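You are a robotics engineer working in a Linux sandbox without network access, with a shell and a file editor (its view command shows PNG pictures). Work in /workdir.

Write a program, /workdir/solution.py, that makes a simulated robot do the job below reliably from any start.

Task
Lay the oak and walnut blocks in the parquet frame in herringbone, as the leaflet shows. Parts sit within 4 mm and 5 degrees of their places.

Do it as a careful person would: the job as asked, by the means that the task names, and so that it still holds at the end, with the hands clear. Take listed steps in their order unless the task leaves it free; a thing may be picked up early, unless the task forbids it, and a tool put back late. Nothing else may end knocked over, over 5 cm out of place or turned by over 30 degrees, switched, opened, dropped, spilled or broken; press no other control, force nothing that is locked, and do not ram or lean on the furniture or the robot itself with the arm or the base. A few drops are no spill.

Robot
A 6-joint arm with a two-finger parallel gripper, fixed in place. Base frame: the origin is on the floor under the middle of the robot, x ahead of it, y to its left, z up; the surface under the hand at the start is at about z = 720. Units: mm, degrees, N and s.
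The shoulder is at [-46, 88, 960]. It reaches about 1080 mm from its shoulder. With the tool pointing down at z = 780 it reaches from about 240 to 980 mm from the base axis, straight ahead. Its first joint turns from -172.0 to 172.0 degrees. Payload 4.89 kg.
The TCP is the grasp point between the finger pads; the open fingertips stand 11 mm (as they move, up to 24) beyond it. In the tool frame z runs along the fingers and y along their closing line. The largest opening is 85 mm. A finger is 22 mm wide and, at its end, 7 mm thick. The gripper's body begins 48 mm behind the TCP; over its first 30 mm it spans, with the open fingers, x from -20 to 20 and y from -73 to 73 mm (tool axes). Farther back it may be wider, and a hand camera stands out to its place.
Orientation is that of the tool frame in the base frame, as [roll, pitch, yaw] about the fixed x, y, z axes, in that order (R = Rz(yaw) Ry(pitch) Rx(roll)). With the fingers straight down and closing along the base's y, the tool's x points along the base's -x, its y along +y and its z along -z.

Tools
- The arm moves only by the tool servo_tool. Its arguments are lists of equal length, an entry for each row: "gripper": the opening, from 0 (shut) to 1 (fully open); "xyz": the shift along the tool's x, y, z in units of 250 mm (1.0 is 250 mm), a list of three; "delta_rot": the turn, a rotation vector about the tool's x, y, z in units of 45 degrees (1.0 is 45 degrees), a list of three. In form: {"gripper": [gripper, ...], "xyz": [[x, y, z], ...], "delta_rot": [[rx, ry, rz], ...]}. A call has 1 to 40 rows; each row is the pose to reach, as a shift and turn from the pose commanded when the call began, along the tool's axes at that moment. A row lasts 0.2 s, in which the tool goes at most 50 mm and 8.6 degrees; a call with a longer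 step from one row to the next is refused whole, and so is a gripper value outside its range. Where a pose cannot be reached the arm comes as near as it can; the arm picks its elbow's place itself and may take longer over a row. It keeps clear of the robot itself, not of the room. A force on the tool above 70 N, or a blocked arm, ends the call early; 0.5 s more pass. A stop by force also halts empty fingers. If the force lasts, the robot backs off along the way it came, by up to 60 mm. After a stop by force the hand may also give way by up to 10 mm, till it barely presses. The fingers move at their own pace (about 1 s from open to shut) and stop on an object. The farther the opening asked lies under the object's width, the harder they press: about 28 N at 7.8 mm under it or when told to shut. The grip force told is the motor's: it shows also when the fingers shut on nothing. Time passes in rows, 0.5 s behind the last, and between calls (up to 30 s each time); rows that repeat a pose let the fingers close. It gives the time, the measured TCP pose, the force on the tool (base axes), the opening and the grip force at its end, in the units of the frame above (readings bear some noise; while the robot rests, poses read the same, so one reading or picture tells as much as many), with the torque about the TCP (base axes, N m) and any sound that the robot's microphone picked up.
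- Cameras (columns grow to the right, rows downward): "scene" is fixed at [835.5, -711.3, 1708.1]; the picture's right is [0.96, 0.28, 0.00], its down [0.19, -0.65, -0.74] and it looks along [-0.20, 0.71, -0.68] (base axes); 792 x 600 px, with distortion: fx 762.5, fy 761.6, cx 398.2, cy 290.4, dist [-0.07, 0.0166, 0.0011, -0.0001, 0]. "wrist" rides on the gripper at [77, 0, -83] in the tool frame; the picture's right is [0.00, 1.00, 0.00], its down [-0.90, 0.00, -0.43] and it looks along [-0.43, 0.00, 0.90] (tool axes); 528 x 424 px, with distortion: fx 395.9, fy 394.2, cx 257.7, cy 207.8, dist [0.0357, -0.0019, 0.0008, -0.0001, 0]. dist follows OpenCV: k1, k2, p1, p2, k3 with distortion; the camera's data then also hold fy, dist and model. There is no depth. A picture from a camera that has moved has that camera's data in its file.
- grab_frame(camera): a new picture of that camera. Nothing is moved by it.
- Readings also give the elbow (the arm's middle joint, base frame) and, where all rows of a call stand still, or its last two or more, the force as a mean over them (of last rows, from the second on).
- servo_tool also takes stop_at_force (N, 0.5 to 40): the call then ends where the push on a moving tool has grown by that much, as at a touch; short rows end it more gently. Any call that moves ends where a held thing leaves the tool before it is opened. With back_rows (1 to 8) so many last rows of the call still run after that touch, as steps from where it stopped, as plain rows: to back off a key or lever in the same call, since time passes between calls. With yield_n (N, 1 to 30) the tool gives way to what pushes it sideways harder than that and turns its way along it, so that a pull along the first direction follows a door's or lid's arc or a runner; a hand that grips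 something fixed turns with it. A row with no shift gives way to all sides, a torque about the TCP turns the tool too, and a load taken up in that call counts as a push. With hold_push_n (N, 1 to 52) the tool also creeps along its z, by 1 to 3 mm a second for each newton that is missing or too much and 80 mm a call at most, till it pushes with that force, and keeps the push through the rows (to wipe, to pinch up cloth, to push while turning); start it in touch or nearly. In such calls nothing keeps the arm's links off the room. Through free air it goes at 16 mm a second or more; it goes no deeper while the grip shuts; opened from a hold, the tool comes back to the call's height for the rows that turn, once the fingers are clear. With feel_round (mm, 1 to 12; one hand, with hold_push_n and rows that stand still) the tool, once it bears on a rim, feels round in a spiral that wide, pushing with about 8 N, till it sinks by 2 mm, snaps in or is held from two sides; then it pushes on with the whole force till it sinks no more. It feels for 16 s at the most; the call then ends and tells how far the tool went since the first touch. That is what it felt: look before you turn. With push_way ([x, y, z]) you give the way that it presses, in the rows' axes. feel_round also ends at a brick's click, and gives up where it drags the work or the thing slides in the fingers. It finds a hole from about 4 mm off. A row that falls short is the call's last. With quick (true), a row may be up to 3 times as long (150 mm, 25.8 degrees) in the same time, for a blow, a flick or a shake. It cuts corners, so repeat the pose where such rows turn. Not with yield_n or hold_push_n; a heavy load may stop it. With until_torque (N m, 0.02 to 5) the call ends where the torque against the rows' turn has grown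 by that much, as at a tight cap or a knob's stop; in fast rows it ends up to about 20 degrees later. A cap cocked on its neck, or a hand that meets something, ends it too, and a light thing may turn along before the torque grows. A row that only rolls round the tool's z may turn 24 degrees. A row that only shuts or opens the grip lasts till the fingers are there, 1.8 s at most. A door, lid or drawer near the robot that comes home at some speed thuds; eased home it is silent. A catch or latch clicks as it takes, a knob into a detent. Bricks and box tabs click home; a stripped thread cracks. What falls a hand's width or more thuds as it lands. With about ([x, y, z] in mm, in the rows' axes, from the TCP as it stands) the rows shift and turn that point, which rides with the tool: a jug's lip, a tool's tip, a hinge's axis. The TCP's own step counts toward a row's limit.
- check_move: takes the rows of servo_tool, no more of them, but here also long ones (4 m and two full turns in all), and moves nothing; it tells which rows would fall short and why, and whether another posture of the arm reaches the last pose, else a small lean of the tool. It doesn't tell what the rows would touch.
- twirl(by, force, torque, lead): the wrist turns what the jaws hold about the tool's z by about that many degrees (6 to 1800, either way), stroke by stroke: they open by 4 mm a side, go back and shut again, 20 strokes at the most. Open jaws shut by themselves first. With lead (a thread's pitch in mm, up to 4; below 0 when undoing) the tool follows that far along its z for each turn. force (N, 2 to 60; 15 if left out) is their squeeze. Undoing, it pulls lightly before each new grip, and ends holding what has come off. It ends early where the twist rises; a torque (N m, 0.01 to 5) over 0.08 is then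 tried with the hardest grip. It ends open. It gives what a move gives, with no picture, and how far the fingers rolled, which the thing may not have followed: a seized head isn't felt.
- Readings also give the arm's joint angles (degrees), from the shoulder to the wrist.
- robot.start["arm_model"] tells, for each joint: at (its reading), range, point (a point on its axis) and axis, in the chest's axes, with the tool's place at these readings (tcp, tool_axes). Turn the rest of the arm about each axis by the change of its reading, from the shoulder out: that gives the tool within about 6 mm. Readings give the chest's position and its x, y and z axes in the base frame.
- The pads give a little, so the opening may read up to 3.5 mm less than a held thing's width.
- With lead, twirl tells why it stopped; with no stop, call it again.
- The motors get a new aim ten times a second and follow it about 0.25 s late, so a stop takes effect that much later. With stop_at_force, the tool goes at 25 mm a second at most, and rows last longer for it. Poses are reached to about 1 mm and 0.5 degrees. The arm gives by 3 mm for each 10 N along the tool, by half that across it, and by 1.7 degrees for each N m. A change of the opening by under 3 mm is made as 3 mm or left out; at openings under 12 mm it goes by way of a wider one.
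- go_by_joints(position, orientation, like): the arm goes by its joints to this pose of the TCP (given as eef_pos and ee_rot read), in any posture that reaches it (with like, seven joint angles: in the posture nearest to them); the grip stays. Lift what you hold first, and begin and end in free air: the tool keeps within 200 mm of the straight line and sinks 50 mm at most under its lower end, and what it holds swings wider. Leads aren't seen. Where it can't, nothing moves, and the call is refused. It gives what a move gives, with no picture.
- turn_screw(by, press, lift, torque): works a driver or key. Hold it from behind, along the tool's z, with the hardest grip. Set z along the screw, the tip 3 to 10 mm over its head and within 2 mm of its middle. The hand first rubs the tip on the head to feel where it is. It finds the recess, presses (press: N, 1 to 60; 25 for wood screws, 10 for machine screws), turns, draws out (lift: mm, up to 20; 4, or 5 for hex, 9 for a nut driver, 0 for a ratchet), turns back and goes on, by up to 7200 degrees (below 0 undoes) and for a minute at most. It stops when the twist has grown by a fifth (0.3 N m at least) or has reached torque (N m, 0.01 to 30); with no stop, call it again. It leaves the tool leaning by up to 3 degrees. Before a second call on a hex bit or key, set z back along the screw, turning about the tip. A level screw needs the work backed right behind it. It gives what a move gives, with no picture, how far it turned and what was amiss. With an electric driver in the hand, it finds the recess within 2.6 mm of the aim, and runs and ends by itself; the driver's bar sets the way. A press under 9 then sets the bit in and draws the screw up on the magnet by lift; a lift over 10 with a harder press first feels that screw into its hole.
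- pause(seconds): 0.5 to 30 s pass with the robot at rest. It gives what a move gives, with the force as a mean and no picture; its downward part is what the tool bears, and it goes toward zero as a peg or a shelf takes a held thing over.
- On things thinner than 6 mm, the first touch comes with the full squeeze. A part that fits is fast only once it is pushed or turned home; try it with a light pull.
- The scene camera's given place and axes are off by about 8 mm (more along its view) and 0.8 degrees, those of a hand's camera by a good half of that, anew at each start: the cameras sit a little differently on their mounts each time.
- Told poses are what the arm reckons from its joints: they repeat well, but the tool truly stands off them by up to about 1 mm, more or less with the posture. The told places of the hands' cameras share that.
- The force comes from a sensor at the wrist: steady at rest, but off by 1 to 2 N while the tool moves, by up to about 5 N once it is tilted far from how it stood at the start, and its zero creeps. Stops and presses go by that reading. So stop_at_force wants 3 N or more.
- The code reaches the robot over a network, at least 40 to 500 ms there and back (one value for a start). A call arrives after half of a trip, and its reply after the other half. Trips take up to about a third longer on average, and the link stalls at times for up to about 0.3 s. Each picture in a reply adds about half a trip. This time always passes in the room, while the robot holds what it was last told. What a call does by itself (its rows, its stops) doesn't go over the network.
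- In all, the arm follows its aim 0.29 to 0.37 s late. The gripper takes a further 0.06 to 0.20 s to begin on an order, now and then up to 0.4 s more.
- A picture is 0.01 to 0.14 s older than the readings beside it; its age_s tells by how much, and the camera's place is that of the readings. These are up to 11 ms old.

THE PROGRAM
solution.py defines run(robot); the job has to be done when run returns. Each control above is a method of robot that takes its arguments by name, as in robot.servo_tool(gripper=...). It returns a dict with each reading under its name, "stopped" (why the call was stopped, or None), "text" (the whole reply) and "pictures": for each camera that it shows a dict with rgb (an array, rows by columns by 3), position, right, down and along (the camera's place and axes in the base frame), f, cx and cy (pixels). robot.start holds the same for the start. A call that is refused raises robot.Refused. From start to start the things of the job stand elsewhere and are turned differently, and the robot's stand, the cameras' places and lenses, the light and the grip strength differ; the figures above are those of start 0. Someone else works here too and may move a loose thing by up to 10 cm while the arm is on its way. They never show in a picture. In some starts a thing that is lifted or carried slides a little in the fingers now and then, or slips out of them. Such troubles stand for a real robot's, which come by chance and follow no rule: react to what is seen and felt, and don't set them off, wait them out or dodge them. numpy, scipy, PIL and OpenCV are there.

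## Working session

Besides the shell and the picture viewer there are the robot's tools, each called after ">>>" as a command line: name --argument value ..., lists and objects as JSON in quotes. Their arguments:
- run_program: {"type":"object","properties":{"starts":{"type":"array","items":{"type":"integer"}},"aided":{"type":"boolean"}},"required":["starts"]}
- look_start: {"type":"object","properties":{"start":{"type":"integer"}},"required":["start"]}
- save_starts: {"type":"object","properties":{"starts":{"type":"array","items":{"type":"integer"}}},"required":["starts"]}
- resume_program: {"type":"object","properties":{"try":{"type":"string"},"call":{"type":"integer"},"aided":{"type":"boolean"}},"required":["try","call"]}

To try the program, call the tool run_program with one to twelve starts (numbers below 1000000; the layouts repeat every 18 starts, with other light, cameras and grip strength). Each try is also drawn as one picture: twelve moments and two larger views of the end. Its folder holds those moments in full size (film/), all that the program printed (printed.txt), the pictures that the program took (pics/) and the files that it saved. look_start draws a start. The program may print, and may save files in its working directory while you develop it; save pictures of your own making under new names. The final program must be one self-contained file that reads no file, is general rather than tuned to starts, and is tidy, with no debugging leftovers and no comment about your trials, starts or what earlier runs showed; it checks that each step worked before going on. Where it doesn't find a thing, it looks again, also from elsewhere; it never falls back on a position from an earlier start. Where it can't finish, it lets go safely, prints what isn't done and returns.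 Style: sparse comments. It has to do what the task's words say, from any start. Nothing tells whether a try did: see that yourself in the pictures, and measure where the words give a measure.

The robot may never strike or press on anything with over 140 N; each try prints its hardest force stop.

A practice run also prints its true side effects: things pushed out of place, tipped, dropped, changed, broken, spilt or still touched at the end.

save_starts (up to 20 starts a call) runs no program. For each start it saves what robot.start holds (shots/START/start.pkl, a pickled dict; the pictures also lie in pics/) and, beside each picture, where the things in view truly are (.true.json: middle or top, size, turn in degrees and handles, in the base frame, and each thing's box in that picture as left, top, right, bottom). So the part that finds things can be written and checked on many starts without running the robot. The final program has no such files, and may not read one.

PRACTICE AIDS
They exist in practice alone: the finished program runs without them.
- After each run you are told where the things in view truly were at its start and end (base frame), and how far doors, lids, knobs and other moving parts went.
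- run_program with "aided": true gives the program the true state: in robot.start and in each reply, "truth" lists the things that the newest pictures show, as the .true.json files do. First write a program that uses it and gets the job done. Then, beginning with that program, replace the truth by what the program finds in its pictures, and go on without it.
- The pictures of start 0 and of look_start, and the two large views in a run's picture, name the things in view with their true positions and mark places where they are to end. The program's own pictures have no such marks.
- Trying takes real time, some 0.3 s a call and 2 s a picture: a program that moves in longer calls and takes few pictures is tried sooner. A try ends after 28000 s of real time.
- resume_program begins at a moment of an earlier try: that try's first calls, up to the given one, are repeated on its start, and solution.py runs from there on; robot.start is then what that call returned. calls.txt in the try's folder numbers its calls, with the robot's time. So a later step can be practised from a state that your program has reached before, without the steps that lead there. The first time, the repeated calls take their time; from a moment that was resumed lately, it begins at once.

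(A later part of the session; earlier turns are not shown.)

```bash
cd /workdir && cat p1_geom.py p2_view.py
```

```text
"""Lays the oak and walnut blocks in the parquet frame, in the order of the leaflet."""
import copy
from collections import Counter, namedtuple

import cv2
import numpy as np
from scipy.spatial.transform import Rotation

UP = np.array([0.0, 0.0, 1.0])
TABLE = 720.0
CELL, THICK, BEVEL = 35.0, 20.0, 1.5
FACE_BEVEL, UNDER_BEVEL = (0.7, 0.7), (1.3, 2.6)    # width and height

# The frame, about the middle of its floor: x to the right, y away from the label.
INNER, OUTER, FRONT = 105.7, 119.4, 131.5
FLOOR, RIM = 20.0, 12.0
LABEL = (-45.2, 45.2, -127.5, -111.3)
LEAFLET_WIDTH, LEAFLET_HEIGHT, LEAFLET_SLOPE = 420.0, 305.0, 61.0

GRIP_DEPTH = 7.0    # shallow, so that the fingertips stay above the neighbouring blocks
GRIP_ROOM = 9.0     # by which the open fingers are wider than the block
TOUCH_OPENING = 14.0
CRUISE = 92.0       # the TCP's least height over the table while it travels
ROLL_LEANS = (40.0, -50.0)  # from one to the other, the hand gives a block a quarter turn
PLAYS = (4.5, 10.0, 18.0)   # a block comes down this far from its place and is then slid home

# wood, first column, first row (from the far left corner), length in cells
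PATTERN = [
    ("oak", 0, 0, 2), ("oak", 0, 1, 1),
    ("walnut", 1, 1, 3), ("walnut", 2, 0, 3),
    ("walnut", 0, 2, 3), ("walnut", 3, 0, 2),
    ("walnut", 4, 0, 1), ("oak", 5, 0, 1),
    ("oak", 4, 1, 2), ("oak", 3, 2, 3),
    ("oak", 2, 3, 3), ("oak", 1, 4, 3),
    ("oak", 0, 5, 3), ("walnut", 3, 5, 1),
    ("walnut", 4, 4, 2), ("walnut", 5, 3, 3),
]


# ---------------------------------------------------------------- geometry

def turn(axis, degrees):
    return Rotation.from_euler(axis, degrees, degrees=True).as_matrix()


def spin(vector):
    return Rotation.from_rotvec(vector, degrees=True).as_matrix()


def way(degrees):
    return np.array([np.cos(np.radians(degrees)), np.sin(np.radians(degrees)), 0.0])


def bearing(v):
    return float(np.degrees(np.arctan2(v[1], v[0])))


def wrap(degrees, period=360.0):
    return (degrees + period / 2) % period - period / 2


def flat(v):
    return float(np.hypot(v[0], v[1]))


def at_height(p, z):
    return np.array([p[0], p[1], z])


def tool_axes(heading, lean=0.0):
    """Fingers down, the camera looking toward the heading, the tips leaning that way."""
    return turn("z", heading) @ turn("y", -lean) @ np.diag([-1.0, 1.0, -1.0])


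def tip_length(opening):
    """How far the fingertips stand beyond the TCP."""
    return float(np.interp(opening, [0, 20, 35, 42, 50, 60, 85],
                           [24.2, 24.4, 23.4, 22.5, 21.3, 19.1, 11.5]))


def rectangle(x0, x1, y0, y1, z=0.0):
    return np.array([[x0, y0, z], [x1, y0, z], [x1, y1, z], [x0, y1, z]], float)


def box_corners(x0, x1, y0, y1, z0, z1):
    return np.vstack([rectangle(x0, x1, y0, y1, z0), rectangle(x0, x1, y0, y1, z1)])


BOX_EDGES = np.array([(k + z, (k + 1) % 4 + z) for k in range(4) for z in (0, 4)] + [(k, k + 4) for k in range(4)])
# Points within a box, as weights of its corners.
INNER_POINTS = np.array([np.tile([(1 - u) * (1 - v), u * (1 - v), u * v, (1 - u) * v], 2) / 2
                         for u in (0.2, 0.4, 0.6, 0.8) for v in (0.3, 0.7)])


def footprint(points):
    return cv2.convexHull(np.asarray(points)[:, :2].astype(np.float32))[:, 0].astype(float)


def gap(a, b):
    """Room between two convex outlines seen from above; below zero where they overlap."""
    a, b = a[:, :2], b[:, :2]
    sides = np.vstack([np.roll(a, 1, 0) - a, np.roll(b, 1, 0) - b])
    sides = sides[np.hypot(*sides.T) > 1e-6]
    normals = sides[:, ::-1] * [1, -1] / np.hypot(*sides.T)[:, None]
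    pa, pb = a @ normals.T, b @ normals.T
    return float(np.maximum(pa.min(0) - pb.max(0), pb.min(0) - pa.max(0)).max())


class Pose:
    def __init__(self, p, R):
        self.p, self.R = np.array(p, float), np.array(R, float)

    def __mul__(self, other):
        return Pose(self.p + self.R @ other.p, self.R @ other.R)

    def inverse(self):
        return Pose(-self.R.T @ self.p, self.R.T)

    def world(self, points):
        return np.asarray(points, float) @ self.R.T + self.p

    def local(self, points):
        return (np.asarray(points, float) - self.p) @ self.R

    def nudged(self, d):
        """Shifted by d[:3] and turned by d[3:], in its own axes."""
        return self * Pose(d[:3], spin(d[3:]))

    @property
    def yaw(self):
        return bearing(self.R[:, 0])


def level(p, yaw):
    return Pose(p, turn("z", yaw))


def tool_pose(reading):
    return Pose(reading["eef_pos"], turn("xyz", reading["ee_rot"]))


def camera_pose(picture):
    u, _, vt = np.linalg.svd(np.array([picture[k] for k in ("right", "down", "along")]).T)
    return Pose(picture["position"], u @ vt)


# ---------------------------------------------------------------- pictures

class View:
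    """A picture with its lens and place."""

    def __init__(self, picture, pose, tool=None, opening=None):
        self.rgb = np.asarray(picture["rgb"], np.float32)
        self.f = np.array([picture["f"], picture.get("fy", picture["f"])], float)
        self.c = np.array([picture["cx"], picture["cy"]], float)
        self.dist = np.array(picture.get("dist", np.zeros(5)), float)
        self.pose, self.tool = pose, tool
        self.free = np.zeros(self.rgb.shape[:2], np.float32)
        self.free[2:-2, 2:-2] = 1
        if tool is not None:
            self.hide_fingers(opening)
        self.colour = self.table_relative_colour()

    def pixels(self, points):
        return self.project(self.pose.local(points))

    def project(self, q):
        depth = np.maximum(q[..., 2], 1.0)
        x, y = np.clip(q[..., 0] / depth, -1.4, 1.4), np.clip(q[..., 1] / depth, -1.4, 1.4)
        k1, k2, p1, p2, k3 = self.dist[:5]
        r = x * x + y * y
        s = 1 + r * (k1 + r * (k2 + r * k3))
        return np.stack([x * s + 2 * p1 * x * y + p2 * (r + 2 * x * x),
                         y * s + p1 * (r + 2 * y * y) + 2 * p2 * x * y], -1) * self.f + self.c

    def outline(self, points, grow=0):
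        mask = np.zeros(self.free.shape, np.uint8)
        cv2.fillConvexPoly(mask, cv2.convexHull(self.pixels(points).round().astype(np.int32)), 1)
        if grow:
            mask = cv2.dilate(mask, np.ones((2 * grow + 1, 2 * grow + 1), np.uint8))
        return mask > 0

    def hide(self, points, grow=3):
        self.free[self.outline(points, grow)] = 0

    def without(self, things):
        """The same picture with these boxes left out."""
        view = copy.copy(self)
        view.free = self.free.copy()
        for corners in things:
            view.hide(corners, 2)
        return view

    def hide_fingers(self, opening):
        tip, y = tip_length(opening), opening / 2
        for side in (-1, 1):
            pad = box_corners(-12, 12, side * y, side * (y + 8), tip - 40, tip + 1)
            back = box_corners(-9, 9, side * (y + 4), side * (y + 16), tip - 50, tip - 10)
            link = np.vstack([rectangle(-16, 16, side * (y + 2), side * (y + 24), tip - 42),
                              rectangle(-19, 19, side * 15, side * 75, -48)])
            for part in (pad, back, link):
                self.hide(self.tool.world(part))

    def table_relative_colour(self):
        """Logs of red over green and of green over blue, zero on the grey table."""
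        logs = np.log(cv2.GaussianBlur(self.rgb, (0, 0), 1.0) + 12)
        colour = logs[..., :2] - logs[..., 1:]
        some = colour[::4, ::4][(self.free[::4, ::4] > 0) & (logs[::4, ::4, 1] > 3.9)]
        grey = some[np.abs(some).max(1) < 0.16]
        if len(grey) > 200:
            grey = grey[grey.sum(1) <= np.percentile(grey.sum(1), 60)]
            colour -= np.median(grey, 0)
        return colour

    def sample(self, image, pixels):
        pixels = np.asarray(pixels, np.float32)
        pixels = pixels[None] if pixels.ndim == 2 else pixels
        return cv2.remap(image, pixels[..., 0], pixels[..., 1], cv2.INTER_LINEAR)

    def at(self, image, points):
        values = self.sample(image, self.pixels(points))
        return values[0] if np.ndim(points) == 2 else values

    def sees(self, points):
        return self.at(self.free, points) > 0.99

    def wood(self):
        """From 0 on the table to 1 on wood."""
        red, yellow = self.colour[..., 0], self.colour[..., 1]
        return np.clip((red + 0.15 * yellow - 0.05) / 0.12, 0, 1)


def grid(pose, half_x, half_y, step):
    x, y = np.meshgrid(np.arange(-half_x, half_x + step / 2, step),
                       np.arange(-half_y, half_y + step / 2, step))
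    return pose.world(np.stack([x, y, np.zeros_like(x)], -1))


def spot_frame(view, around, reach):
    """The frame's rough pose: a wooden square in a dark border, with a label on one side."""
    step, half = 3.0, 135.0
    points = grid(level(around + RIM / 2 * UP, 0), reach + half * 1.5, reach + half * 1.5, step)
    free = view.at(view.free, points)
    light = np.log(view.at(view.rgb[..., 0].copy(), points) + 12)
    warm = np.clip(view.at(view.colour, points).sum(-1) / 0.3, 0, 1)
    light = np.clip(light - cv2.blur(light * free, (61, 61)) / (cv2.blur(free, (61, 61)) + 1e-3), -0.5, 0.5)
    image = ((warm - 0.5 + light) * free).astype(np.float32)
    best = (-np.inf,)
    for yaw in np.arange(0, 90, 3.0):
        edge = np.abs(grid(level(np.zeros(3), -yaw), 171, 171, step)[..., :2]).max(-1)
        inside, near, rail = edge < INNER - 2, np.abs(edge - INNER + 9) < 7, np.abs(edge - INNER - 7) < 6
        kernel = (inside / inside.sum() + near / near.sum()) / 2 - rail / rail.sum()
        score = cv2.filter2D(image, -1, kernel.astype(np.float32), borderType=cv2.BORDER_CONSTANT)
        spot = np.unravel_index(score.argmax(), score.shape)
        if score[spot] > best[0]:
            best = (score[spot], at_height(points[spot], around[2]), yaw)
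    score, middle, yaw = best
    plate = grid(level([0, (LABEL[2] + LABEL[3]) / 2, RIM], 0), 38, 6, 2.0)
    poses = [level(middle, yaw + 90 * k) for k in range(4)]
    yellow = [np.mean(view.at(view.colour, p.world(plate))[..., 1] * view.sees(p.world(plate))) for p in poses]
    order = np.argsort(yellow)
    return poses[order[-1]], float(score), float(yellow[order[-1]] - yellow[order[-2]])
```

```bash
cd /workdir && cat p3_find.py
```

```text
def search(score, spread, count=3000):
    """The unknowns, within their spread about zero, that score best."""
    random = np.random.default_rng(0)
    spread = np.asarray(spread, float)
    tries = random.uniform(-1, 1, (count, len(spread))) * spread
    tries[:count // 3] /= 3
    for size in (0.1, 0.04, 0.015):
        best = tries[np.argsort(score(tries))[-20:]]
        tries = np.repeat(best, 25, 0)
        tries = np.vstack([best, tries + random.normal(size=tries.shape) * spread * size])
    scores = score(tries)
    return tries[scores.argmax()], float(scores.max())


def trace_edges(view, edges, place, x, offsets):
    """Contrast across the expected edges, and how each unknown shifts them in the picture."""
    pose, points, tangents, signs = place(x), [], [], []
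    for a, b, sign in edges:
        ends = view.project(pose.world([a, b]))
        count = int(np.clip(np.linalg.norm(ends[1] - ends[0]) / 9, 2, 30))
        points += list(a + np.outer(0.06 + 0.88 * (np.arange(count) + 0.5) / count, b - a))
        tangents += [(b - a) / np.linalg.norm(b - a)] * count
        signs += [sign] * count
    points, signs = np.array(points), np.array(signs)
    pixels = view.project(pose.world(points))
    along = view.project(pose.world(points + tangents)) - pixels
    along /= np.linalg.norm(along, axis=1)[:, None] + 1e-9
    across = along[:, ::-1] * [1, -1]
    shifts = np.array([((view.project(place(x + d).world(points)) - pixels) * across).sum(1) / 0.01
                       for d in np.eye(len(x)) * 0.01]).T
    comb = pixels[:, None] + np.r_[offsets[0] - 1, offsets[0] - 0.5, offsets, offsets[-1] + 0.5,
                                   offsets[-1] + 1][None, :, None] * across[:, None]
    profile = np.mean([view.sample(view.rgb, comb + k * along[:, None]) for k in range(-3, 4)], 0)
    step = (profile[:, 4:] - profile[:, :-4]) / (profile.mean((1, 2))[:, None, None] + 40)
    grey = step.mean(2)
    tint = np.linalg.norm(step - grey[..., None], axis=2)
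    contrast = np.where(signs[:, None] > 0, np.maximum(step[..., :2].mean(2), 0), np.hypot(grey, 1.3 * tint))
    free = view.sample(view.free, comb[:, 2:-2]) > 0.99
    seen = free[:, np.abs(offsets) <= 2].all(1)
    return (contrast * free)[seen], shifts[seen]


def fit_edges(sights, spread, reach):
    """Lays known edges on pictures.

    A sight is (view, edges, place): place(x) is the thing's pose in the camera for unknowns x.
    Gives x and the share of the edges that is found there.
    """
    spread = np.asarray(spread, float)
    x = np.zeros(len(spread))
    for radius in (reach, 4, 3):
        offsets = np.arange(-radius, radius + 0.1, 0.5)
        contrast, shifts = map(np.vstack, zip(*(trace_edges(*s, x, offsets) for s in sights)))
        rows = np.arange(len(contrast))
        if len(rows) < 6:
            return x, 0.0
        if radius > 4:
            strength = cv2.GaussianBlur(contrast / (contrast + 0.1), (7, 1), 1.5)
            strength = np.pad(strength, ((0, 0), (1, 1)), constant_values=np.median(strength))

            def score(tries):
                column = np.clip(np.rint(2 * (tries @ shifts.T + radius)) + 1, 0, len(offsets) + 1)
                return strength[rows, column.astype(int)].mean(1) - 0.01 * ((tries / spread) ** 2).mean(1)

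            x = search(score, spread)[0]
            continue
        peak = np.clip((contrast * np.exp(-(offsets / radius) ** 2)).argmax(1), 1, len(offsets) - 2)
        low, top, high = (contrast[rows, peak + k] for k in (-1, 0, 1))
        found = offsets[peak] + np.clip(0.25 * (high - low) / np.maximum(2 * top - low - high, 1e-4), -0.6, 0.6)
        clear = np.clip((top - 0.025) / 0.06, 0, 1)
        d = np.zeros(len(x))
        for scale in (2.0, 1.0, 0.7, 0.7):
            weight = clear / (1 + ((found - shifts @ d) / scale) ** 2)
            normal = shifts.T @ (shifts * weight[:, None]) + np.diag(spread ** -2)
            d = np.linalg.solve(normal, shifts.T @ (weight * found) - x / spread ** 2)
        x = x + d
    share = float(np.mean((np.abs(found - shifts @ d) < 1.3) * clear))
    return x, share


def frame_edges(frame, eye):
    """The frame's edges that stand out when seen from there; 1 marks dark to light going inward."""
    eye, edges = frame.local(eye), []
    floor = rectangle(-INNER, INNER, -INNER, INNER)
    outer = rectangle(-OUTER, OUTER, -FRONT, OUTER, RIM)
    label = rectangle(*LABEL, RIM + 0.7)
    for k in range(4):
        inward = way(90 * k + 90)
        lift = 0 if (eye - floor[k]) @ inward > 0 else (RIM - 0.5) * UP
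        edges.append((floor[k] + lift, floor[(k + 1) % 4] + lift, 1))
        edges.append((label[k], label[(k + 1) % 4], 1))
        if (eye - outer[k]) @ inward > 0:
            edges.append((outer[k], outer[(k + 1) % 4], 0))
    return edges


def slid(pose, x):
    return pose.nudged([x[0], x[1], 0, 0, 0, x[2]])


def fit_frame(views, frame, spread):
    sights = [(v, frame_edges(frame, v.pose.p), lambda x, v=v: v.pose.inverse() * slid(frame, x))
              for v in views]
    x, share = fit_edges(sights, spread, 12)
    return slid(frame, x), share


def fit_mount(views, frame, mount):
    for spread, reach in (([4, 4, 6, 0.8, 0.8, 0.8, 3, 3, 2], 14), ([2, 2, 2, 0.4, 0.4, 0.4, 1, 1, 0.4], 5)):
        sights = [(v, frame_edges(frame, (v.tool * mount).p),
                   lambda x, v=v: (v.tool * mount.nudged(x[:6])).inverse() * slid(frame, x[6:]))
                  for v in views]
        x, share = fit_edges(sights, spread, reach)
        frame, mount = slid(frame, x[6:]), mount.nudged(x[:6])
    return frame, mount, share


def seeming_frame(view, around):
    """Where one picture alone puts the frame, at whatever height."""
    fits = []
    for z in range(-24, 25, 8):
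        rough = spot_frame(view, around.p + z * UP, 60)[0]
        rough = level(rough.p, around.yaw + wrap(rough.yaw - around.yaw, 90))
        sight = (view, frame_edges(rough, view.pose.p), lambda x: view.pose.inverse() * rough.nudged(x))
        x, share = fit_edges([sight], [4, 4, 6, 0.7, 0.7, 2.5], 14)
        fits.append((share, rough.nudged(x)))
    return max(fits, key=lambda fit: fit[0])[1]


def calibrate(views, frame, mount):
    """The frame's pose and the camera's true mount, from views with the hand turned different ways."""
    seen = [seeming_frame(v, frame) for v in views]
    system = np.vstack([np.c_[np.eye(3)[:, :2], -v.tool.R] for v in views])
    x = np.linalg.lstsq(system, np.concatenate([s.p - frame.p for s in seen]), rcond=None)[0]
    frame = level(frame.p + [x[0], x[1], 0], frame.yaw + np.median([wrap(s.yaw - frame.yaw) for s in seen]))
    fits = [fit_mount(views, frame, Pose(mount.p + x[2:], mount.R).nudged([0, 0, z, 0, 0, 0])) for z in (0, -4, 4)]
    fits.append(fit_mount(views, *max(fits, key=lambda fit: fit[2])[:2]))
    return max(fits, key=lambda fit: fit[2])


class Block:
    """A block's own x runs along its length, its z through its thickness."""

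    def __init__(self, wood, cells, pose, share=0.0):
        self.wood, self.cells, self.pose, self.share = wood, cells, pose, share
        self.kind = (wood, cells)
        self.half = np.array([cells * CELL, CELL, THICK]) / 2

    def __repr__(self):
        return f"{('square', 'short', 'long')[self.cells - 1]} {self.wood} block"

    def placed(self, pose):
        return Block(self.wood, self.cells, pose, self.share)

    @property
    def tilt(self):
        return float(np.degrees(np.arccos(min(1.0, abs(self.pose.R[2, 2])))))

    @property
    def lie(self):
        """The bearing of its length, or of its width if it stands on end."""
        steep = np.abs(self.pose.R[2])
        return bearing(self.pose.R[:, int(steep[0] > (0.8 if self.cells > 1 else steep[1] + 0.05))])

    @property
    def bottom(self):
        return float(self.corners()[:, 2].min())

    @property
    def top(self):
        """The point of its surface above its middle."""
        return self.pose.p + (self.half / (np.abs(self.pose.R[2]) + 1e-9)).min() * UP

    def corners(self, margin=0.0):
        x, y, z = self.half + margin
        return self.pose.world(box_corners(-x, x, -y, y, -z, z))

    def footprint(self):
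        return footprint(self.corners())

    def wires(self, count):
        """Points along all its edges."""
        corners = self.corners()
        return np.linspace(corners[BOX_EDGES[:, 0]], corners[BOX_EDGES[:, 1]], count).reshape(-1, 3)

    def edges(self, eye):
        """The bevelled edges as they show from there."""
        eye, edges = self.pose.local(eye), []
        for axis in range(3):
            pair = [(axis + 1) % 3, (axis + 2) % 3]
            for side in np.array([(1, 1), (1, -1), (-1, 1), (-1, -1)]):
                facing = side * eye[pair] - self.half[pair]
                if facing.max() > 0.08 * np.linalg.norm(eye):
                    inset = np.full(2, 0.5) if facing.min() > 0 else np.eye(2)[np.abs(facing).argmax()]
                    a, along = np.zeros(3), np.eye(3)[axis] * (self.half - BEVEL)
                    a[pair] = side * (self.half[pair] - 0.1 - BEVEL * inset)
                    edges.append((a - along, a + along, 0))
        return edges

    def fitted(self, views, spread, reach):
        """The block as its edges show it; spread is how far each of its six freedoms may be off."""
        sights = [(v, self.edges(v.pose.p), lambda x, v=v: v.pose.inverse() * self.pose.nudged(x))
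                  for v in views]
        x, share = fit_edges(sights, np.maximum(spread, 1e-3), reach)
        return Block(self.wood, self.cells, self.pose.nudged(x), share)

    def contrasts(self, view, edges):
        """How clearly each of these edges shows; nan where it is hidden."""
        place = view.pose.inverse() * self.pose
        reach = round(max(3, 1.7 * view.f[0] / np.linalg.norm(place.p)))
        offsets = np.arange(-reach, reach + 1) / 2
        traces = [trace_edges(view, [edge], lambda x: place, np.zeros(1), offsets)[0] for edge in edges]
        return np.array([np.median(t.max(1)) if len(t) > 1 else np.nan for t in traces])

    def support(self, views):
        """The share of its edges that the pictures bear out, the short ones counting for less."""
        clear, weights = [], []
        for view in views:
            edges = self.edges(view.pose.p)
            clear += list(np.clip((self.contrasts(view, edges) - 0.03) / 0.06, 0, 1))
            weights += [min(CELL, np.linalg.norm(a - b)) ** 2 for a, b, _ in edges]
        weights = np.where(np.isnan(clear), 0, weights)
        return float(np.nan_to_num(clear) @ weights / (weights.sum() + 100))

    def whole_in(self, view):
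        """Whether the picture shows its face with all four edges."""
        edges = [e for e in self.edges(view.pose.p) if min(e[0][2], e[1][2]) > 0]
        return (self.share > 0.6 and len(edges) == 4 and bool((self.contrasts(view, edges) > 0.05).all())
                and self.support([view]) > 0.92)

    def wood_in(self, view):
        face = grid(self.pose, self.half[0] - 5, self.half[1] - 5, 4.0).reshape(-1, 3)
        red, yellow = np.median(view.at(view.colour, face), 0)
        return "oak" if yellow > 0.9 * red else "walnut"

    def underside_in(self, view):
        """How much better the edges of its near end fit with the broad bevel up than with the fine one."""
        eye, x = self.pose.local(view.pose.p) - self.half * [-1, 0, 1], np.arange(-16, 7, 0.1)
        points = np.stack(np.broadcast_arrays(x - self.half[0], np.linspace(-11, 11, 23)[:, None], THICK / 2), -1)
        light = np.log(view.at(view.rgb, self.pose.world(points)) + 20).mean(0)
        steps = np.linalg.norm(light[4:] - light[:-4], axis=1)
        fits = []
        for upper, lower in ((UNDER_BEVEL, FACE_BEVEL), (FACE_BEVEL, UNDER_BEVEL)):
            inset, depth = np.array([(upper[0], 0), (0, upper[1]), (0, THICK - lower[1]), (lower[0], THICK)]).T
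            seen = eye[0] + (inset - eye[0]) * eye[2] / (eye[2] + depth)
            edges = np.r_[seen[:2], seen[2:].min()] + np.arange(-4, 4, 0.1)[:, None]
            fits.append((np.interp(edges, x[2:-2], steps / (steps + 0.05)) @ [1, 1, 0.5]).max())
        return fits[0] - fits[1]

    def grain_in(self, view):
        """The bearing of the grain on its face."""
        face = grid(self.pose.nudged([0, 0, THICK / 2, 0, 0, 0]), 14, 14, 0.4)
        light, streaks = view.at(np.log(view.rgb.mean(2) + 12), face), []
        for image in (light, light.T):
            steps = np.median(np.diff(cv2.GaussianBlur(image, (0, 0), sigmaX=6, sigmaY=1.5), axis=0), 1)
            streaks.append(np.abs(steps - cv2.GaussianBlur(steps[None], (0, 0), 10)[0]).mean())
        return self.pose.yaw + (90 if self.cells == 1 and streaks[1] > streaks[0] else 0)


def find_blocks(view, table):
    """The blocks that lie flat on the table and are wholly in view, and where else wood shows."""
    wood, step = view.wood(), 1.5
    middle = view.pose.p + view.pose.R[:, 2] * (table - view.pose.p[2]) / view.pose.R[2, 2]
    size = min(450.0, 1.3 * (view.pose.p[2] - table))
    points = grid(level(middle, 0), size, size, step)
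    # Only where a block stands is there wood in the picture at every height.
    solid = np.min([view.at(wood, points + z * UP) for z in (2, 10, 19)], 0)
    solid *= view.at(view.free, points + 19 * UP)
    mask = cv2.morphologyEx((solid > 0.5).astype(np.uint8), cv2.MORPH_OPEN, np.ones((5, 5), np.uint8))
    blocks, patches = [], []
    for contour in cv2.findContours(mask, cv2.RETR_EXTERNAL, cv2.CHAIN_APPROX_NONE)[0]:
        (u, v), (length, width), yaw = cv2.minAreaRect(contour)
        if length < width:
            length, width, yaw = width, length, yaw + 90
        if cv2.contourArea(contour) * step ** 2 < 500:
            continue
        pose = level(points[0, 0] + [u * step, v * step, THICK / 2], yaw)
        if width * step < 60 and length * step < 135:
            cells = int(np.clip(round(length * step / CELL - 0.1), 1, 3))
            block = Block(None, cells, pose).fitted([view], [5, 5, 0, 0, 0, 24 / cells], 14)
            if block.whole_in(view):
                blocks.append(Block(block.wood_in(view), cells, block.pose, block.share))
                continue
        patches.append(pose.p)
    return blocks, patches


def edge_maps(view, wood):
    """For eight directions, how near each pixel is to such an edge; and how like the wood's face it is."""
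    light = np.log(cv2.GaussianBlur(view.rgb, (0, 0), 1.2) + 30)
    gy, gx = np.gradient(light, axis=(0, 1))
    double = ((gx + 1j * gy) ** 2).mean(2)
    strength = np.sqrt(np.abs(double)) * view.free
    ridge = strength > 1.15 * cv2.blur(strength, (7, 7))
    clear = np.clip((strength - 0.008) / 0.02, 0, 1) * ridge
    maps = np.empty((2, 8) + clear.shape, np.float32)
    for k in range(8):
        along = np.clip(-np.cos(np.angle(double) - k * np.pi / 4) * 1.6 - 0.4, 0, 1)
        for j, size in enumerate((11, 3)):
            near = cv2.dilate((clear * along).astype(np.float32), np.ones((size, size), np.uint8))
            maps[j, k] = np.where(view.free > 0, cv2.GaussianBlur(near, (0, 0), size / 3), 0.35)
    oak = np.clip((view.colour[..., 1] - 0.9 * view.colour[..., 0]) / 0.08 + 0.5, 0, 1)
    plain = 1 - np.clip(4 * cv2.blur(clear.astype(np.float32), (9, 9)), 0, 1)
    return maps, np.where(view.free > 0, view.wood() * (oak if wood == "oak" else 1 - oak) * plain, 0.35)


def box_scores(view, edges, face, block, p, R):
    """How well the block shows at each of many poses."""
    def spots(pixels):
        return tuple(np.clip(pixels[..., k].round().astype(int), 0, face.shape[1 - k] - 1) for k in (1, 0))

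    corners = block.corners()
    pixels = view.pixels(p[:, None] + corners @ R.transpose(0, 2, 1)).astype(np.float32)
    eye = ((view.pose.p - p)[:, None] @ R)[:, 0]
    outward = np.sign(corners[BOX_EDGES].sum(1))
    visible = (eye[:, None] * outward - block.half).max(2) > 15
    a, d = pixels[:, BOX_EDGES[:, 0]], pixels[:, BOX_EDGES[:, 1]] - pixels[:, BOX_EDGES[:, 0]]
    direction = np.rint(np.arctan2(d[..., 1], d[..., 0]) * 8 / np.pi).astype(int) % 8
    found = np.mean([edges[(direction, *spots(a + k * d))] for k in (0.14, 0.38, 0.62, 0.86)], 0)
    weight = visible * np.sqrt(np.hypot(d[..., 0], d[..., 1]))
    inner = np.einsum("kc,ncj->nkj", INNER_POINTS, pixels)
    return (found * weight).sum(1) / (weight.sum(1) + 1e-6) + 0.4 * face[spots(inner)].mean(1)


def find_stray(views, kind, around, solids, table):
    """The likeliest block, in any attitude, that rests on the known things near a point."""
    block, random, reach = Block(*kind, level(np.zeros(3), 0)), np.random.default_rng(0), 115
    size, origin = 2 * reach + 160, around[:2] - reach - 80
    heights = np.full((size, size), table, np.float32)
    for outline, top in sorted(solids, key=lambda solid: solid[1]):
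        cv2.fillConvexPoly(heights, (outline - origin).round().astype(np.int32), float(top))
    heights = cv2.erode(heights, np.ones((5, 5), np.uint8))
    core = np.array([[x, 0, z] for x in np.linspace(-0.6, 0.6, block.cells + 1) for z in (-1, 1)]) * block.half
    skin = np.vstack([np.unique(block.wires(2 + 2 * block.cells), axis=0), core])
    maps = [edge_maps(v, kind[0]) for v in views]

    def resting(tries):
        R = Rotation.from_euler("xyz", tries[:, 3:], degrees=True).as_matrix()
        points = skin @ R.transpose(0, 2, 1)
        x, y = np.clip(points[..., :2] + tries[:, None, :2] - origin, 0, size - 1).astype(int).transpose(2, 0, 1)
        return np.c_[tries[:, :2], np.maximum(tries[:, 2], (heights[y, x] - points[..., 2]).max(1))], R

    def score(tries, sharp):
        poses = [resting(part) for part in np.array_split(tries, len(tries) // 10000 + 1)]
        return np.concatenate([np.mean([box_scores(v, edges[sharp], face, block, *pose)
                                        for v, (edges, face) in zip(views, maps)], 0) for pose in poses])

    def leaders(tries, scores, count):
        """The best ones, unlike each other."""
        order = np.argsort(-scores)
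        cells = np.rint(tries[order][:, [0, 1, 3, 5]] / [16, 16, 45, 30])
        return tries[order[np.sort(np.unique(cells, axis=0, return_index=True)[1])[:count]]]

    count = 150000
    tries = random.uniform(-1, 1, (count, 6)) * [reach, reach, 0, 90, 0, 90] + [*around[:2], table, 0, 0, 0]
    tries[:, 3] *= random.choice([0, 0.4, 1], count)
    tries[:, 4] = random.normal(size=count) * random.choice([0, 20], count)
    tries[:count // 6, 3:5] = 90, 0
    tries[:count // 40, 3:5] = 0, 90
    scores = score(tries, 0)
    for keep, scale, sharp in ((600, 1.0, 0), (300, 0.7, 0), (120, 0.5, 1), (60, 0.3, 1), (30, 0.15, 1), (20, 0.1, 1)):
        best = leaders(tries, scores, keep)
        best[:, 2] = resting(best)[0][:, 2]
        tries = np.repeat(best, 90, 0)
        tries = np.vstack([best, tries + random.normal(size=tries.shape) * [5, 5, 6, 16, 10, 8] * scale])
        scores = score(tries, sharp)
    finds = [block.placed(Pose(p, R)).fitted(views, [1.5, 1.5, 1.5, 4, 3, 3], 6)
             for p, R in zip(*resting(leaders(tries, scores, 5)))]
    best = max(finds, key=lambda b: b.support(views))
    print("  stray", best, best.pose.p.round(1), round(best.tilt), round(best.lie), round(best.support(views), 2), round(scores.max(), 2))  # DEV
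    best.share = best.support(views)
    return best if best.pose.R[2, 2] > 0 else best.placed(best.pose.nudged([0, 0, 0, 180, 0, 0]))


def border_strength(views, frame, inside, outside, tries):
    """How much the pictures differ between pairs of points, for each x, y, yaw of the pairs."""
    c, s = np.cos(np.radians(tries[:, 2:])), np.sin(np.radians(tries[:, 2:]))
    total, count = 0.0, 0.0
    for view in views:
        light = np.log(cv2.GaussianBlur(view.rgb.mean(2), (0, 0), 1.2) + 10)
        pair = [view.pixels(frame.world(np.stack([tries[:, :1] + c * q[:, 0] - s * q[:, 1],
                                                  tries[:, 1:2] + s * q[:, 0] + c * q[:, 1],
                                                  0 * c + q[:, 2]], -1))) for q in (inside, outside)]
        seen = (view.sample(view.free, pair[0]) > 0.99) & (view.sample(view.free, pair[1]) > 0.99)
        change = view.sample(light, pair[0]) - view.sample(light, pair[1])
        total = total + np.clip(change, -0.1, 0.3) * seen
        count = count + seen
    return (total / (count + 0.3)).mean(1)


def find_leaflet(views, frame):
    """The middle of the leaflet's lower edge, which stands behind the frame."""
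    half, rise = LEAFLET_WIDTH / 2, turn("x", LEAFLET_SLOPE)

    def border(m):
        return np.array([[x, m, 0] for x in np.linspace(15 - half, half - 15, 20)]
                        + [[side * (half - m), y, 0] for side in (-1, 1) for y in range(10, 130, 15)]) @ rise.T

    expected = np.array([0, 250, 0])
    x, strength = search(lambda tries: border_strength(
        views, frame, border(4) - FLOOR * UP, border(-4) - FLOOR * UP, tries + expected), [160, 120, 28], 12000)
    return slid(frame, x + expected).nudged([0, 0, -FLOOR, 0, 0, 0]), strength


def find_wall(views, frame):
    """The table's left end, where a light wall begins; its x points over the table."""
    line = np.array([[0, y, -FLOOR] for y in range(-160, 300, 20)], float)
    expected = np.array([-560, 0, 0])
    x, strength = search(lambda tries: border_strength(
        views, frame, line - [8, 0, 0], line + [8, 0, 0], tries + expected), [220, 0.01, 20])
    return slid(frame, x + expected), strength
```

```bash
cd /workdir && cat p4_arm.py p5_bench.py
```

```text
# ---------------------------------------------------------------- the arm

class Trouble(Exception):
    """A step did not work."""


class Dropped(Trouble):
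    """The block left the fingers at one of these places."""

    def __init__(self, places):
        super().__init__("a block slipped out")
        self.places = places


class Arm:
    def __init__(self, robot):
        self.robot, self.reading = robot, robot.start
        self.aim = self.tool
        self.opening = min(85.0, robot.start["grip_width"])
        self.mount = self.tool.inverse() * camera_pose(robot.start["pictures"]["wrist"])
        self.carrying = False
        model = robot.start["arm_model"]
        joints = np.array(model["point"], float) + robot.start["chest position"]
        tcp = np.array(model["tcp"], float) + robot.start["chest position"]
        across, outward = np.array(model["axis"][1]), np.array(model["axis"][5])
        links = np.diff(joints[[1, 3, 4]], axis=0)
        self.hub = joints[0]
        self.span = np.linalg.norm(links - np.outer(links @ across, across), axis=1).sum()
        self.offset = (joints[6] - self.hub) @ across
        self.wrist = abs((joints[6] - joints[4]) @ outward)
        self.hand = np.linalg.norm(np.cross(tcp - joints[5], outward))

    @property
    def tool(self):
        return tool_pose(self.reading)

    @property
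    def heading(self):
        return bearing(self.aim.R[:, 1]) - 90

    @property
    def lean(self):
        return float(np.degrees(np.arcsin(self.aim.R[:, 2] @ way(self.heading))))

    @property  # DEV
    def force(self):  # DEV
        return np.array(self.reading.get("mean force") or self.reading["ft_force"], float)  # DEV
  # DEV
    def azimuth(self, p):
        """The heading of the arm's own plane when it reaches for p."""
        d = np.asarray(p) - self.hub
        return bearing(d) - np.degrees(np.arcsin(min(1.0, self.offset / flat(d))))

    def reaches(self, p, heading=None, lean=0.0):
        heading = self.azimuth(p) if heading is None else heading
        along = tool_axes(heading, lean)[:, 2]
        wrist = np.asarray(p) - self.hand * along
        azimuth = self.azimuth(wrist)
        across = way(azimuth + 90)
        out = np.cross(along, across)
        end = wrist - self.wrist * out / np.linalg.norm(out) - self.offset * across - self.hub
        return (np.linalg.norm(end) < self.span - 5 and flat(wrist - self.hub) > 290
                and abs(wrap(heading - azimuth)) < 160)

    def within_reach(self, p, lean=0.0):
        """p, or the nearest point toward the robot that can be reached."""
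        p = np.array(p, float)
        back = way(self.azimuth(p)) * (-4 if flat(p - self.hub) > 500 else 4)
        for _ in range(150):
            if self.reaches(p, None, lean):
                break
            p += back
        return p

    def send(self, poses, guard):
        start, back = self.aim.p, self.aim.inverse()
        steps = [back * pose for pose in poses]
        options = {"stop_at_force": guard} if guard else {}
        self.reading = self.robot.servo_tool(
            gripper=[self.opening / 85] * len(steps),
            xyz=[(s.p / 250).tolist() for s in steps],
            delta_rot=[(Rotation.from_matrix(s.R).as_rotvec(degrees=True) / 45).tolist() for s in steps],
            **options)
        stopped, miss = self.reading["stopped"], np.linalg.norm(self.tool.p - poses[-1].p)
        short = "short by" in self.reading["text"] or miss > 15
        if not stopped and (short or miss > 3): print("! miss", short, round(miss, 1), len(poses))  # DEV
        self.aim = self.tool if stopped or short else poses[-1]
        if self.carrying and (self.reading["grip_width"] < THICK / 2 or "left the tool" in (stopped or "")):
            self.carrying = False
            raise Dropped([self.tool.p, start, (self.tool.p + start) / 2])
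        if stopped and not guard:
            raise Trouble("the arm was stopped: " + stopped)
        if short and not stopped and miss > 6:
            raise Trouble("the arm fell short")
        return bool(stopped)

    def swing(self, a, b):
        """How far the hand turns between two poses, by the way that the wrist allows."""
        first, last = (self.azimuth(p) + wrap(heading - self.azimuth(p)) for p, heading, _ in (a, b))
        return last - first

    def between(self, a, b, count):
        """Even steps from one (TCP, heading, lean) to another."""
        swing = self.swing(a, b)
        return [(a[0] + (b[0] - a[0]) * k, a[1] + swing * k, a[2] + (b[2] - a[2]) * k)
                for k in np.arange(1, count + 1) / count]

    def go(self, p, heading=None, lean=None, opening=None, step=36.0, guard=None, rest=1):
        """Moves in a straight line; with a guard, tells whether a touch ended the move."""
        start = (self.aim.p, self.heading, self.lean)
        goal = (np.array(p, float), start[1] if heading is None else heading, start[2] if lean is None else lean)
        self.opening = self.opening if opening is None else opening
        swing = np.hypot(self.swing(start, goal), goal[2] - start[2])
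        count = max(1, int(np.ceil(max(np.linalg.norm(goal[0] - start[0]) / step, swing / 8))))
        poses = [Pose(q, tool_axes(h, a)) for q, h, a in self.between(start, goal, count)]
        poses += poses[-1:] * rest
        size = 40 if swing < 160 else 18
        for k in range(0, len(poses), size):
            if self.send(poses[k:k + size], guard):
                return True
        return False

    def trust_reading(self):
        """In free air, draws the reckoned aim toward where the tool is told to be."""
        miss = self.aim.inverse() * self.tool
        self.aim = self.aim.nudged(np.r_[miss.p, Rotation.from_matrix(miss.R).as_rotvec(degrees=True)] / 2)

    def fingers(self, opening):
        self.go(self.aim.p, opening=opening, rest=3)

    def look(self):
        picture = self.robot.grab_frame(camera="wrist")["pictures"]["wrist"]
        return View(picture, self.tool * self.mount, self.tool, self.reading["grip_width"])

    def look_from_afar(self):
        picture = self.robot.grab_frame(camera="scene")["pictures"]["scene"]
        return View(picture, camera_pose(picture))


# ---------------------------------------------------------------- the bench

Slot = namedtuple("Slot", "wood column row cells")
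# tips: where the fingertips go; plain: the block can be laid straight from this grip
Grip = namedtuple("Grip", "tips heading width plain")
SLOTS = [Slot(*entry) for entry in PATTERN]


def cells_of(slot):
    across, down = (1, 0) if slot.wood == "oak" else (0, 1)
    return [(slot.column + k * across, slot.row + k * down) for k in range(slot.cells)]


class Bench:
    """What is known of the table: the frame, the loose blocks and what the hand must avoid."""

    def __init__(self, arm):
        self.arm = arm
        self.frame = self.leaflet = self.wall = None
        self.loose, self.laid = [], []
        self.patches = []   # where wood showed but no whole block
        self.bumps = []     # grips on the way to which the fingers met something
        self.ground = np.zeros((0, 2))

    @property
    def table(self):
        return self.frame.p[2] - FLOOR

    def frame_box(self):
        return self.frame.world(box_corners(-OUTER, OUTER, -FRONT, OUTER, -FLOOR, RIM))

    def leaflet_boxes(self):
        half = LEAFLET_WIDTH / 2
        sheet = rectangle(-half, half, 0, LEAFLET_HEIGHT) @ turn("x", LEAFLET_SLOPE).T
        return [self.leaflet.world(np.vstack([rectangle(-half, half, 0, 190), sheet[2:]]))] if self.leaflet else []

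    def in_place(self, slot):
        """The slot's block as it lies when all are snug toward the far left corner."""
        column, row = np.mean(cells_of(slot), 0) + 0.5
        middle = [column * CELL - INNER, INNER - row * CELL, THICK / 2]
        return Block(slot.wood, slot.cells, self.frame * level(middle, 0 if slot.wood == "oak" else 90))

    def laid_boxes(self, margin=1.0):
        return [self.in_place(slot).corners(margin) for slot in self.laid]

    def frame_in(self, view, guess, spread):
        """The frame's pose near a guess, and the share of its edges that the picture shows there."""
        boxes = [guess.world(self.frame.local(box)) for box in self.laid_boxes()]
        return fit_frame([view.without(boxes)], guess, spread)

    def beside(self, slot, across, down):
        """What borders on the slot on that side: "rail", "block" or None."""
        near = {(column + across, row + down) for column, row in cells_of(slot)}
        if any(not 0 <= k < 6 for cell in near for k in cell):
            return "rail"
        return "block" if any(near & set(cells_of(other)) for other in self.laid) else None

    def solids(self, but=()):
        """The outline and the height of all that stands on the table."""
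        parts = [(-OUTER, OUTER, -FRONT, OUTER, -FLOOR, 0),
                 (-OUTER, -INNER, -FRONT, OUTER, 0, RIM), (INNER, OUTER, -FRONT, OUTER, 0, RIM),
                 (-OUTER, OUTER, -FRONT, -INNER, 0, RIM), (-OUTER, OUTER, INNER, OUTER, 0, RIM)]
        boxes = [self.frame.world(box_corners(*part)) for part in parts] + self.leaflet_boxes()
        boxes += self.laid_boxes(0) + [b.corners() for b in self.loose if b not in but]
        return [(footprint(box), box[:, 2].max()) for box in boxes]

    def of_kind(self, kind):
        return [b for b in self.loose if b.kind == kind]

    def missing(self):
        """The kinds of which fewer are known than are still needed."""
        needed = Counter((s.wood, s.cells) for s in SLOTS if s not in self.laid)
        return list(needed - Counter(b.kind for b in self.loose))

    def forget(self, block):
        self.loose = [b for b in self.loose if b is not block]

    def astray(self, block):
        return block.tilt > 1 or block.bottom > self.table + 2

    def settled(self, block):
        """A block with one side nearly flat on a known surface lies just so."""
        p, R = block.pose.p, block.pose.R
        axis = np.abs(R[2]).argmax()
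        righting = np.degrees(np.cross(R[:, axis] * np.sign(R[2, axis]), UP))
        angle, height = (6 - block.cells, 2.5) if axis == 2 else (10, 4)
        for z in self.table + block.half[axis] + np.array([0, FLOOR, FLOOR + THICK, FLOOR + RIM]):
            if np.linalg.norm(righting) < angle and abs(p[2] - z) < height:
                return block.placed(Pose(at_height(p, z), spin(righting) @ R))
        return block

    def note_blocks(self, view):
        """Brings the list of loose blocks up to date with a picture."""
        view = view.without([self.frame_box()] + self.leaflet_boxes())
        found, patches = find_blocks(view, self.table)
        strays = [b.footprint() for b in self.loose if self.astray(b)]
        found = [b for b in found if self.on_bench(b.pose.p) and all(gap(b.footprint(), s) > -6 for s in strays)]
        wood = view.wood()

        def gone(old):
            if any(gap(old.footprint(), new.footprint()) < -6 for new in found):
                return True
            face = grid(old.pose, old.half[0] - 6, old.half[1] - 6, 5.0).reshape(-1, 3)
            return np.mean(view.sees(face) & (view.at(wood, face) < 0.3)) > 0.3

        self.loose = [old for old in self.loose if not gone(old)] + found
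        self.patches += [p for p in patches if self.on_bench(p)]
        self.ground = footprint(np.vstack([self.ground, self.frame_box()[:, :2]] + [b.pose.p[:2] for b in found]))

    def on_bench(self, p):
        x, y, _ = self.frame.local(p)
        return abs(x) < 650 and -260 < y < 480

    def on_known_ground(self, p, margin=0.0):
        return cv2.pointPolygonTest(self.ground.astype(np.float32), (float(p[0]), float(p[1])), True) > margin

    def headroom(self, p, heading, lean=0.0, opening=CELL + GRIP_ROOM, held=None):
        """The room between the hand and the leaflet or the wall."""
        y = opening / 2
        balls = [(0, 0, -85, 43), (0, 0, -135, 43), (0, 0, -185, 45), (0, 0, -245, 60), (-40, 0, -90, 30),
                 (78, 0, -92, 31)]
        for side in (-1, 1):
            balls += [(0, side * (y + 3), 14, 12), (0, side * (y + 8), -12, 16), (0, side * (34 + y / 2), -45, 21)]
        if held:
            balls += [(*held.pose.world([k * (held.half[0] - 17), 0, 0]), 24) for k in (-1, 0, 1)]
        balls = np.array(balls, float)
        points, room = Pose(p, tool_axes(heading, lean)).world(balls[:, :3]), np.full(len(balls), 500.0)
        if self.leaflet:
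            q = self.leaflet.local(points) @ turn("x", LEAFLET_SLOPE)
            nearest = np.clip(q, [-LEAFLET_WIDTH / 2, 0, 0], [LEAFLET_WIDTH / 2, LEAFLET_HEIGHT, 0])
            room = np.linalg.norm(q - nearest, axis=1)
        if self.wall:
            room = np.minimum(room, self.wall.local(points)[:, 0])
        return float((room - balls[:, 3]).min())

    def room_at(self, p, heading, lean=0.0, opening=CELL + GRIP_ROOM):
        """The least headroom on the way down to p; none if that is out of reach."""
        points = [p + z * UP for z in (-2, 32, 64)]
        if not all(self.arm.reaches(q, heading, lean) for q in points[::2]):
            return 0.0
        return min(self.headroom(q, heading, lean, opening) for q in points)

    def grip_at(self, block, hand, solids):
        """The grip with the hand over that spot, and the room that its fingers have; or None."""
        cut = hand.local(block.wires(28))
        cut = cut[np.abs(cut[:, 0]) < 6]
        low, high = cut[:, 1].min(), cut[:, 1].max()
        top = min(cut[cut[:, 1] < low + 3.5, 2].max(), cut[cut[:, 1] > high - 3.5, 2].max())
        hand, y = hand.nudged([0, (low + high) / 2, 0, 0, 0, 0]), (high - low) / 2
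        near = [(gap(hand.world(rectangle(-11, 11, s * (y + 1.5), s * (y + GRIP_ROOM / 2 + out))), outline), z - up)
                for outline, z in solids for out, up in ((7, 0), (14, 10)) for s in (-1, 1)]
        floor = max([self.table + 2] + [z + 0.8 for room, z in near if room < 1.5])
        plain = block.tilt < 1 and abs(2 * y - CELL) < 2 and top - GRIP_DEPTH >= floor
        z = top - GRIP_DEPTH if plain else max(top - 12, floor)
        if 2 * y > 74 or top - z < 5:
            return None
        room = min([8.0] + [room for room, height in near if height > z - 0.5])
        return Grip(at_height(hand.p, z), hand.yaw, 2 * y, plain), room

    def best_grip(self, block, solids=None):
        """How to take the block from above, or None."""
        solids = self.solids([block]) if solids is None else solids
        solids = [(outline, z) for outline, z in solids if gap(outline, block.footprint()) < 28]
        best, choice = -np.inf, None
        for heading in block.lie + 90 * np.arange(4):
            spare = np.ptp(block.corners() @ way(heading)) / 2 - 18
            for shift in (0, -8, 8, -16, 16, -24, 24, -30, 30):
                hand = level(at_height(block.pose.p, 0) + shift * way(heading), heading)
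                if abs(shift) > max(spare, 0) or not self.arm.reaches(at_height(hand.p, self.table + 50), heading):
                    continue
                grip, room = self.grip_at(block, hand, solids) or (None, 0)
                if grip is None or any(flat(grip.tips - b.tips) < 6 and abs(wrap(heading - b.heading, 180)) < 10
                                       for b in self.bumps):
                    continue
                head = self.room_at(grip.tips + tip_length(grip.width) * UP, heading, 0, grip.width + GRIP_ROOM)
                score = (20 * grip.plain + room + min(head, 35) / 4 - abs(shift) / 5 - grip.tips[2] / 2
                         - abs(wrap(heading - self.arm.azimuth(grip.tips))) / 60)
                if head > 8 and score > best:
                    best, choice = score, grip
        return choice

    def touch_pose(self, block, step):
        """Where to press on the block to slide it, with the least lean: (TCP, heading, lean), or None."""
        top = block.top - 7 * step / flat(step)
        azimuth = self.arm.azimuth(top)
        for lean in (0, 12, 18, 24, 30, 36, 42):
            for heading in azimuth + np.array([0, -20, 20, -45, 45, -90, 90]):
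                p = top - tool_axes(heading, lean) @ [11 if lean else 0, 0, tip_length(TOUCH_OPENING)]
                if self.room_at(p, heading, lean, TOUCH_OPENING) > 8:
                    return p, heading, lean
        return None

    def slides(self, block):
        """Straight slides of the block, the shortest first, each with the loose blocks in its way."""
        shape = block.footprint()
        things = [(b, b.footprint()) for b in self.loose if b is not block]
        things += [(None, outline) for outline, z in self.solids(self.loose) if z > block.bottom + 3]
        things = [(b, o, min(5.0, gap(shape, o) - 1)) for b, o in things if gap(shape, o) < 180]
        for length in range(15, 170, 12):
            for angle in range(0, 360, 15):
                step = length * way(self.frame.yaw + angle)
                if not self.on_known_ground(block.pose.p + step, -8):
                    continue
                swept = footprint(np.vstack([shape, shape + step[:2]]))
                hits = [b for b, o, need in things if gap(swept, o) < need]
                if None not in hits:
                    yield step, swept, hits

    def plan_slide(self, block):
        """Which block to slide, and how, so that this one can be gripped or at least has more room; or None."""
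        def can_slide(b, step):
            pose = self.touch_pose(b, step)
            return pose and all(self.room_at(pose[0] + k * step, *pose[1:], TOUCH_OPENING) > 8 for k in (0.5, 1))

        def frees(step, without):
            moved = block.placed(Pose(block.pose.p + step * (1 - 7 / flat(step)), block.pose.R))
            return self.best_grip(moved, self.solids([block] + without)) and can_slide(block, step)

        slides = list(self.slides(block))
        for step, _, hits in slides:
            if not hits and frees(step, []):
                return block, step
        for step, swept, hits in sorted(slides, key=lambda s: len(s[2])):
            if hits and frees(step, hits):
                for aside, _, more in self.slides(hits[0]):
                    if not more and gap(swept, hits[0].footprint() + aside[:2]) > 14 and can_slide(hits[0], aside):
                        return hits[0], aside
        others = [outline for outline, z in self.solids([block]) if z > block.bottom + 3]
        for step, _, hits in sorted(slides, key=lambda s: -min(gap(block.footprint() + s[0][:2], o) for o in others)):
            if not hits and can_slide(block, step):
                return block, step
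        return None

    def plan_topple(self, block):
        """For a block that stands on its side on the table: the TCP, the heading and the way to tip it; or None."""
        if block.tilt < 80 or block.bottom > self.table + 3:
            return None
        half = np.ptp(block.corners() @ way(block.lie)) / 2
        for toward in block.lie + np.array([90, -90]):
            spot = level(block.top, toward)
            fall = spot.world(rectangle(THICK / 2, block.top[2] - self.table + 23, -half, half))
            p = spot.world([THICK / 2 + 6, 0, tip_length(TOUCH_OPENING)])
            if self.on_known_ground(fall.mean(0), -8) and all(gap(fall, o) > 4 for o, _ in self.solids([block])):
                for heading in (toward, toward + 180):
                    if all(self.room_at(p + k * way(toward), heading, 0, TOUCH_OPENING) > 8 for k in (0, 26)):
                        return p, heading, way(toward)
        return None

    def free_spot(self, block, width, leans):
        """Where on the table, and how turned, the block has the most room, and so has the hand at these leans."""
        solids, spots = self.solids(), []
        x, y = max(45, block.half[0] + 8), width / 2 + 24
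        for p in grid(self.frame, 460, 240, 20.0).reshape(-1, 3):
            if not self.on_known_ground(p, 5) or np.abs(self.frame.local(p)).max() < OUTER + y:
                continue
            for heading in self.arm.azimuth(p) + np.arange(-90, 91, 30):
                fingers = level(p, heading).world(rectangle(-x, x, -y, y))
                hand = level(p, heading).world(rectangle(-130, 130, -55, 55)) if leans else fingers
                room = min(40, *(gap(hand if z > self.table + THICK + 3 else fingers, o) for o, z in solids))
                spots.append((room - flat(p - self.frame.p) / 50, p, heading))
        for _, p, heading in sorted(spots, key=lambda spot: -spot[0]):
            if all(self.room_at(p - lean * way(heading) + z * UP, heading, lean, 85) > 25 + 0.7 * abs(lean)
                   for lean in (0, *leans) for z in (10, 70)):
                return p, heading
        raise Trouble("there is no free spot on the table")
```

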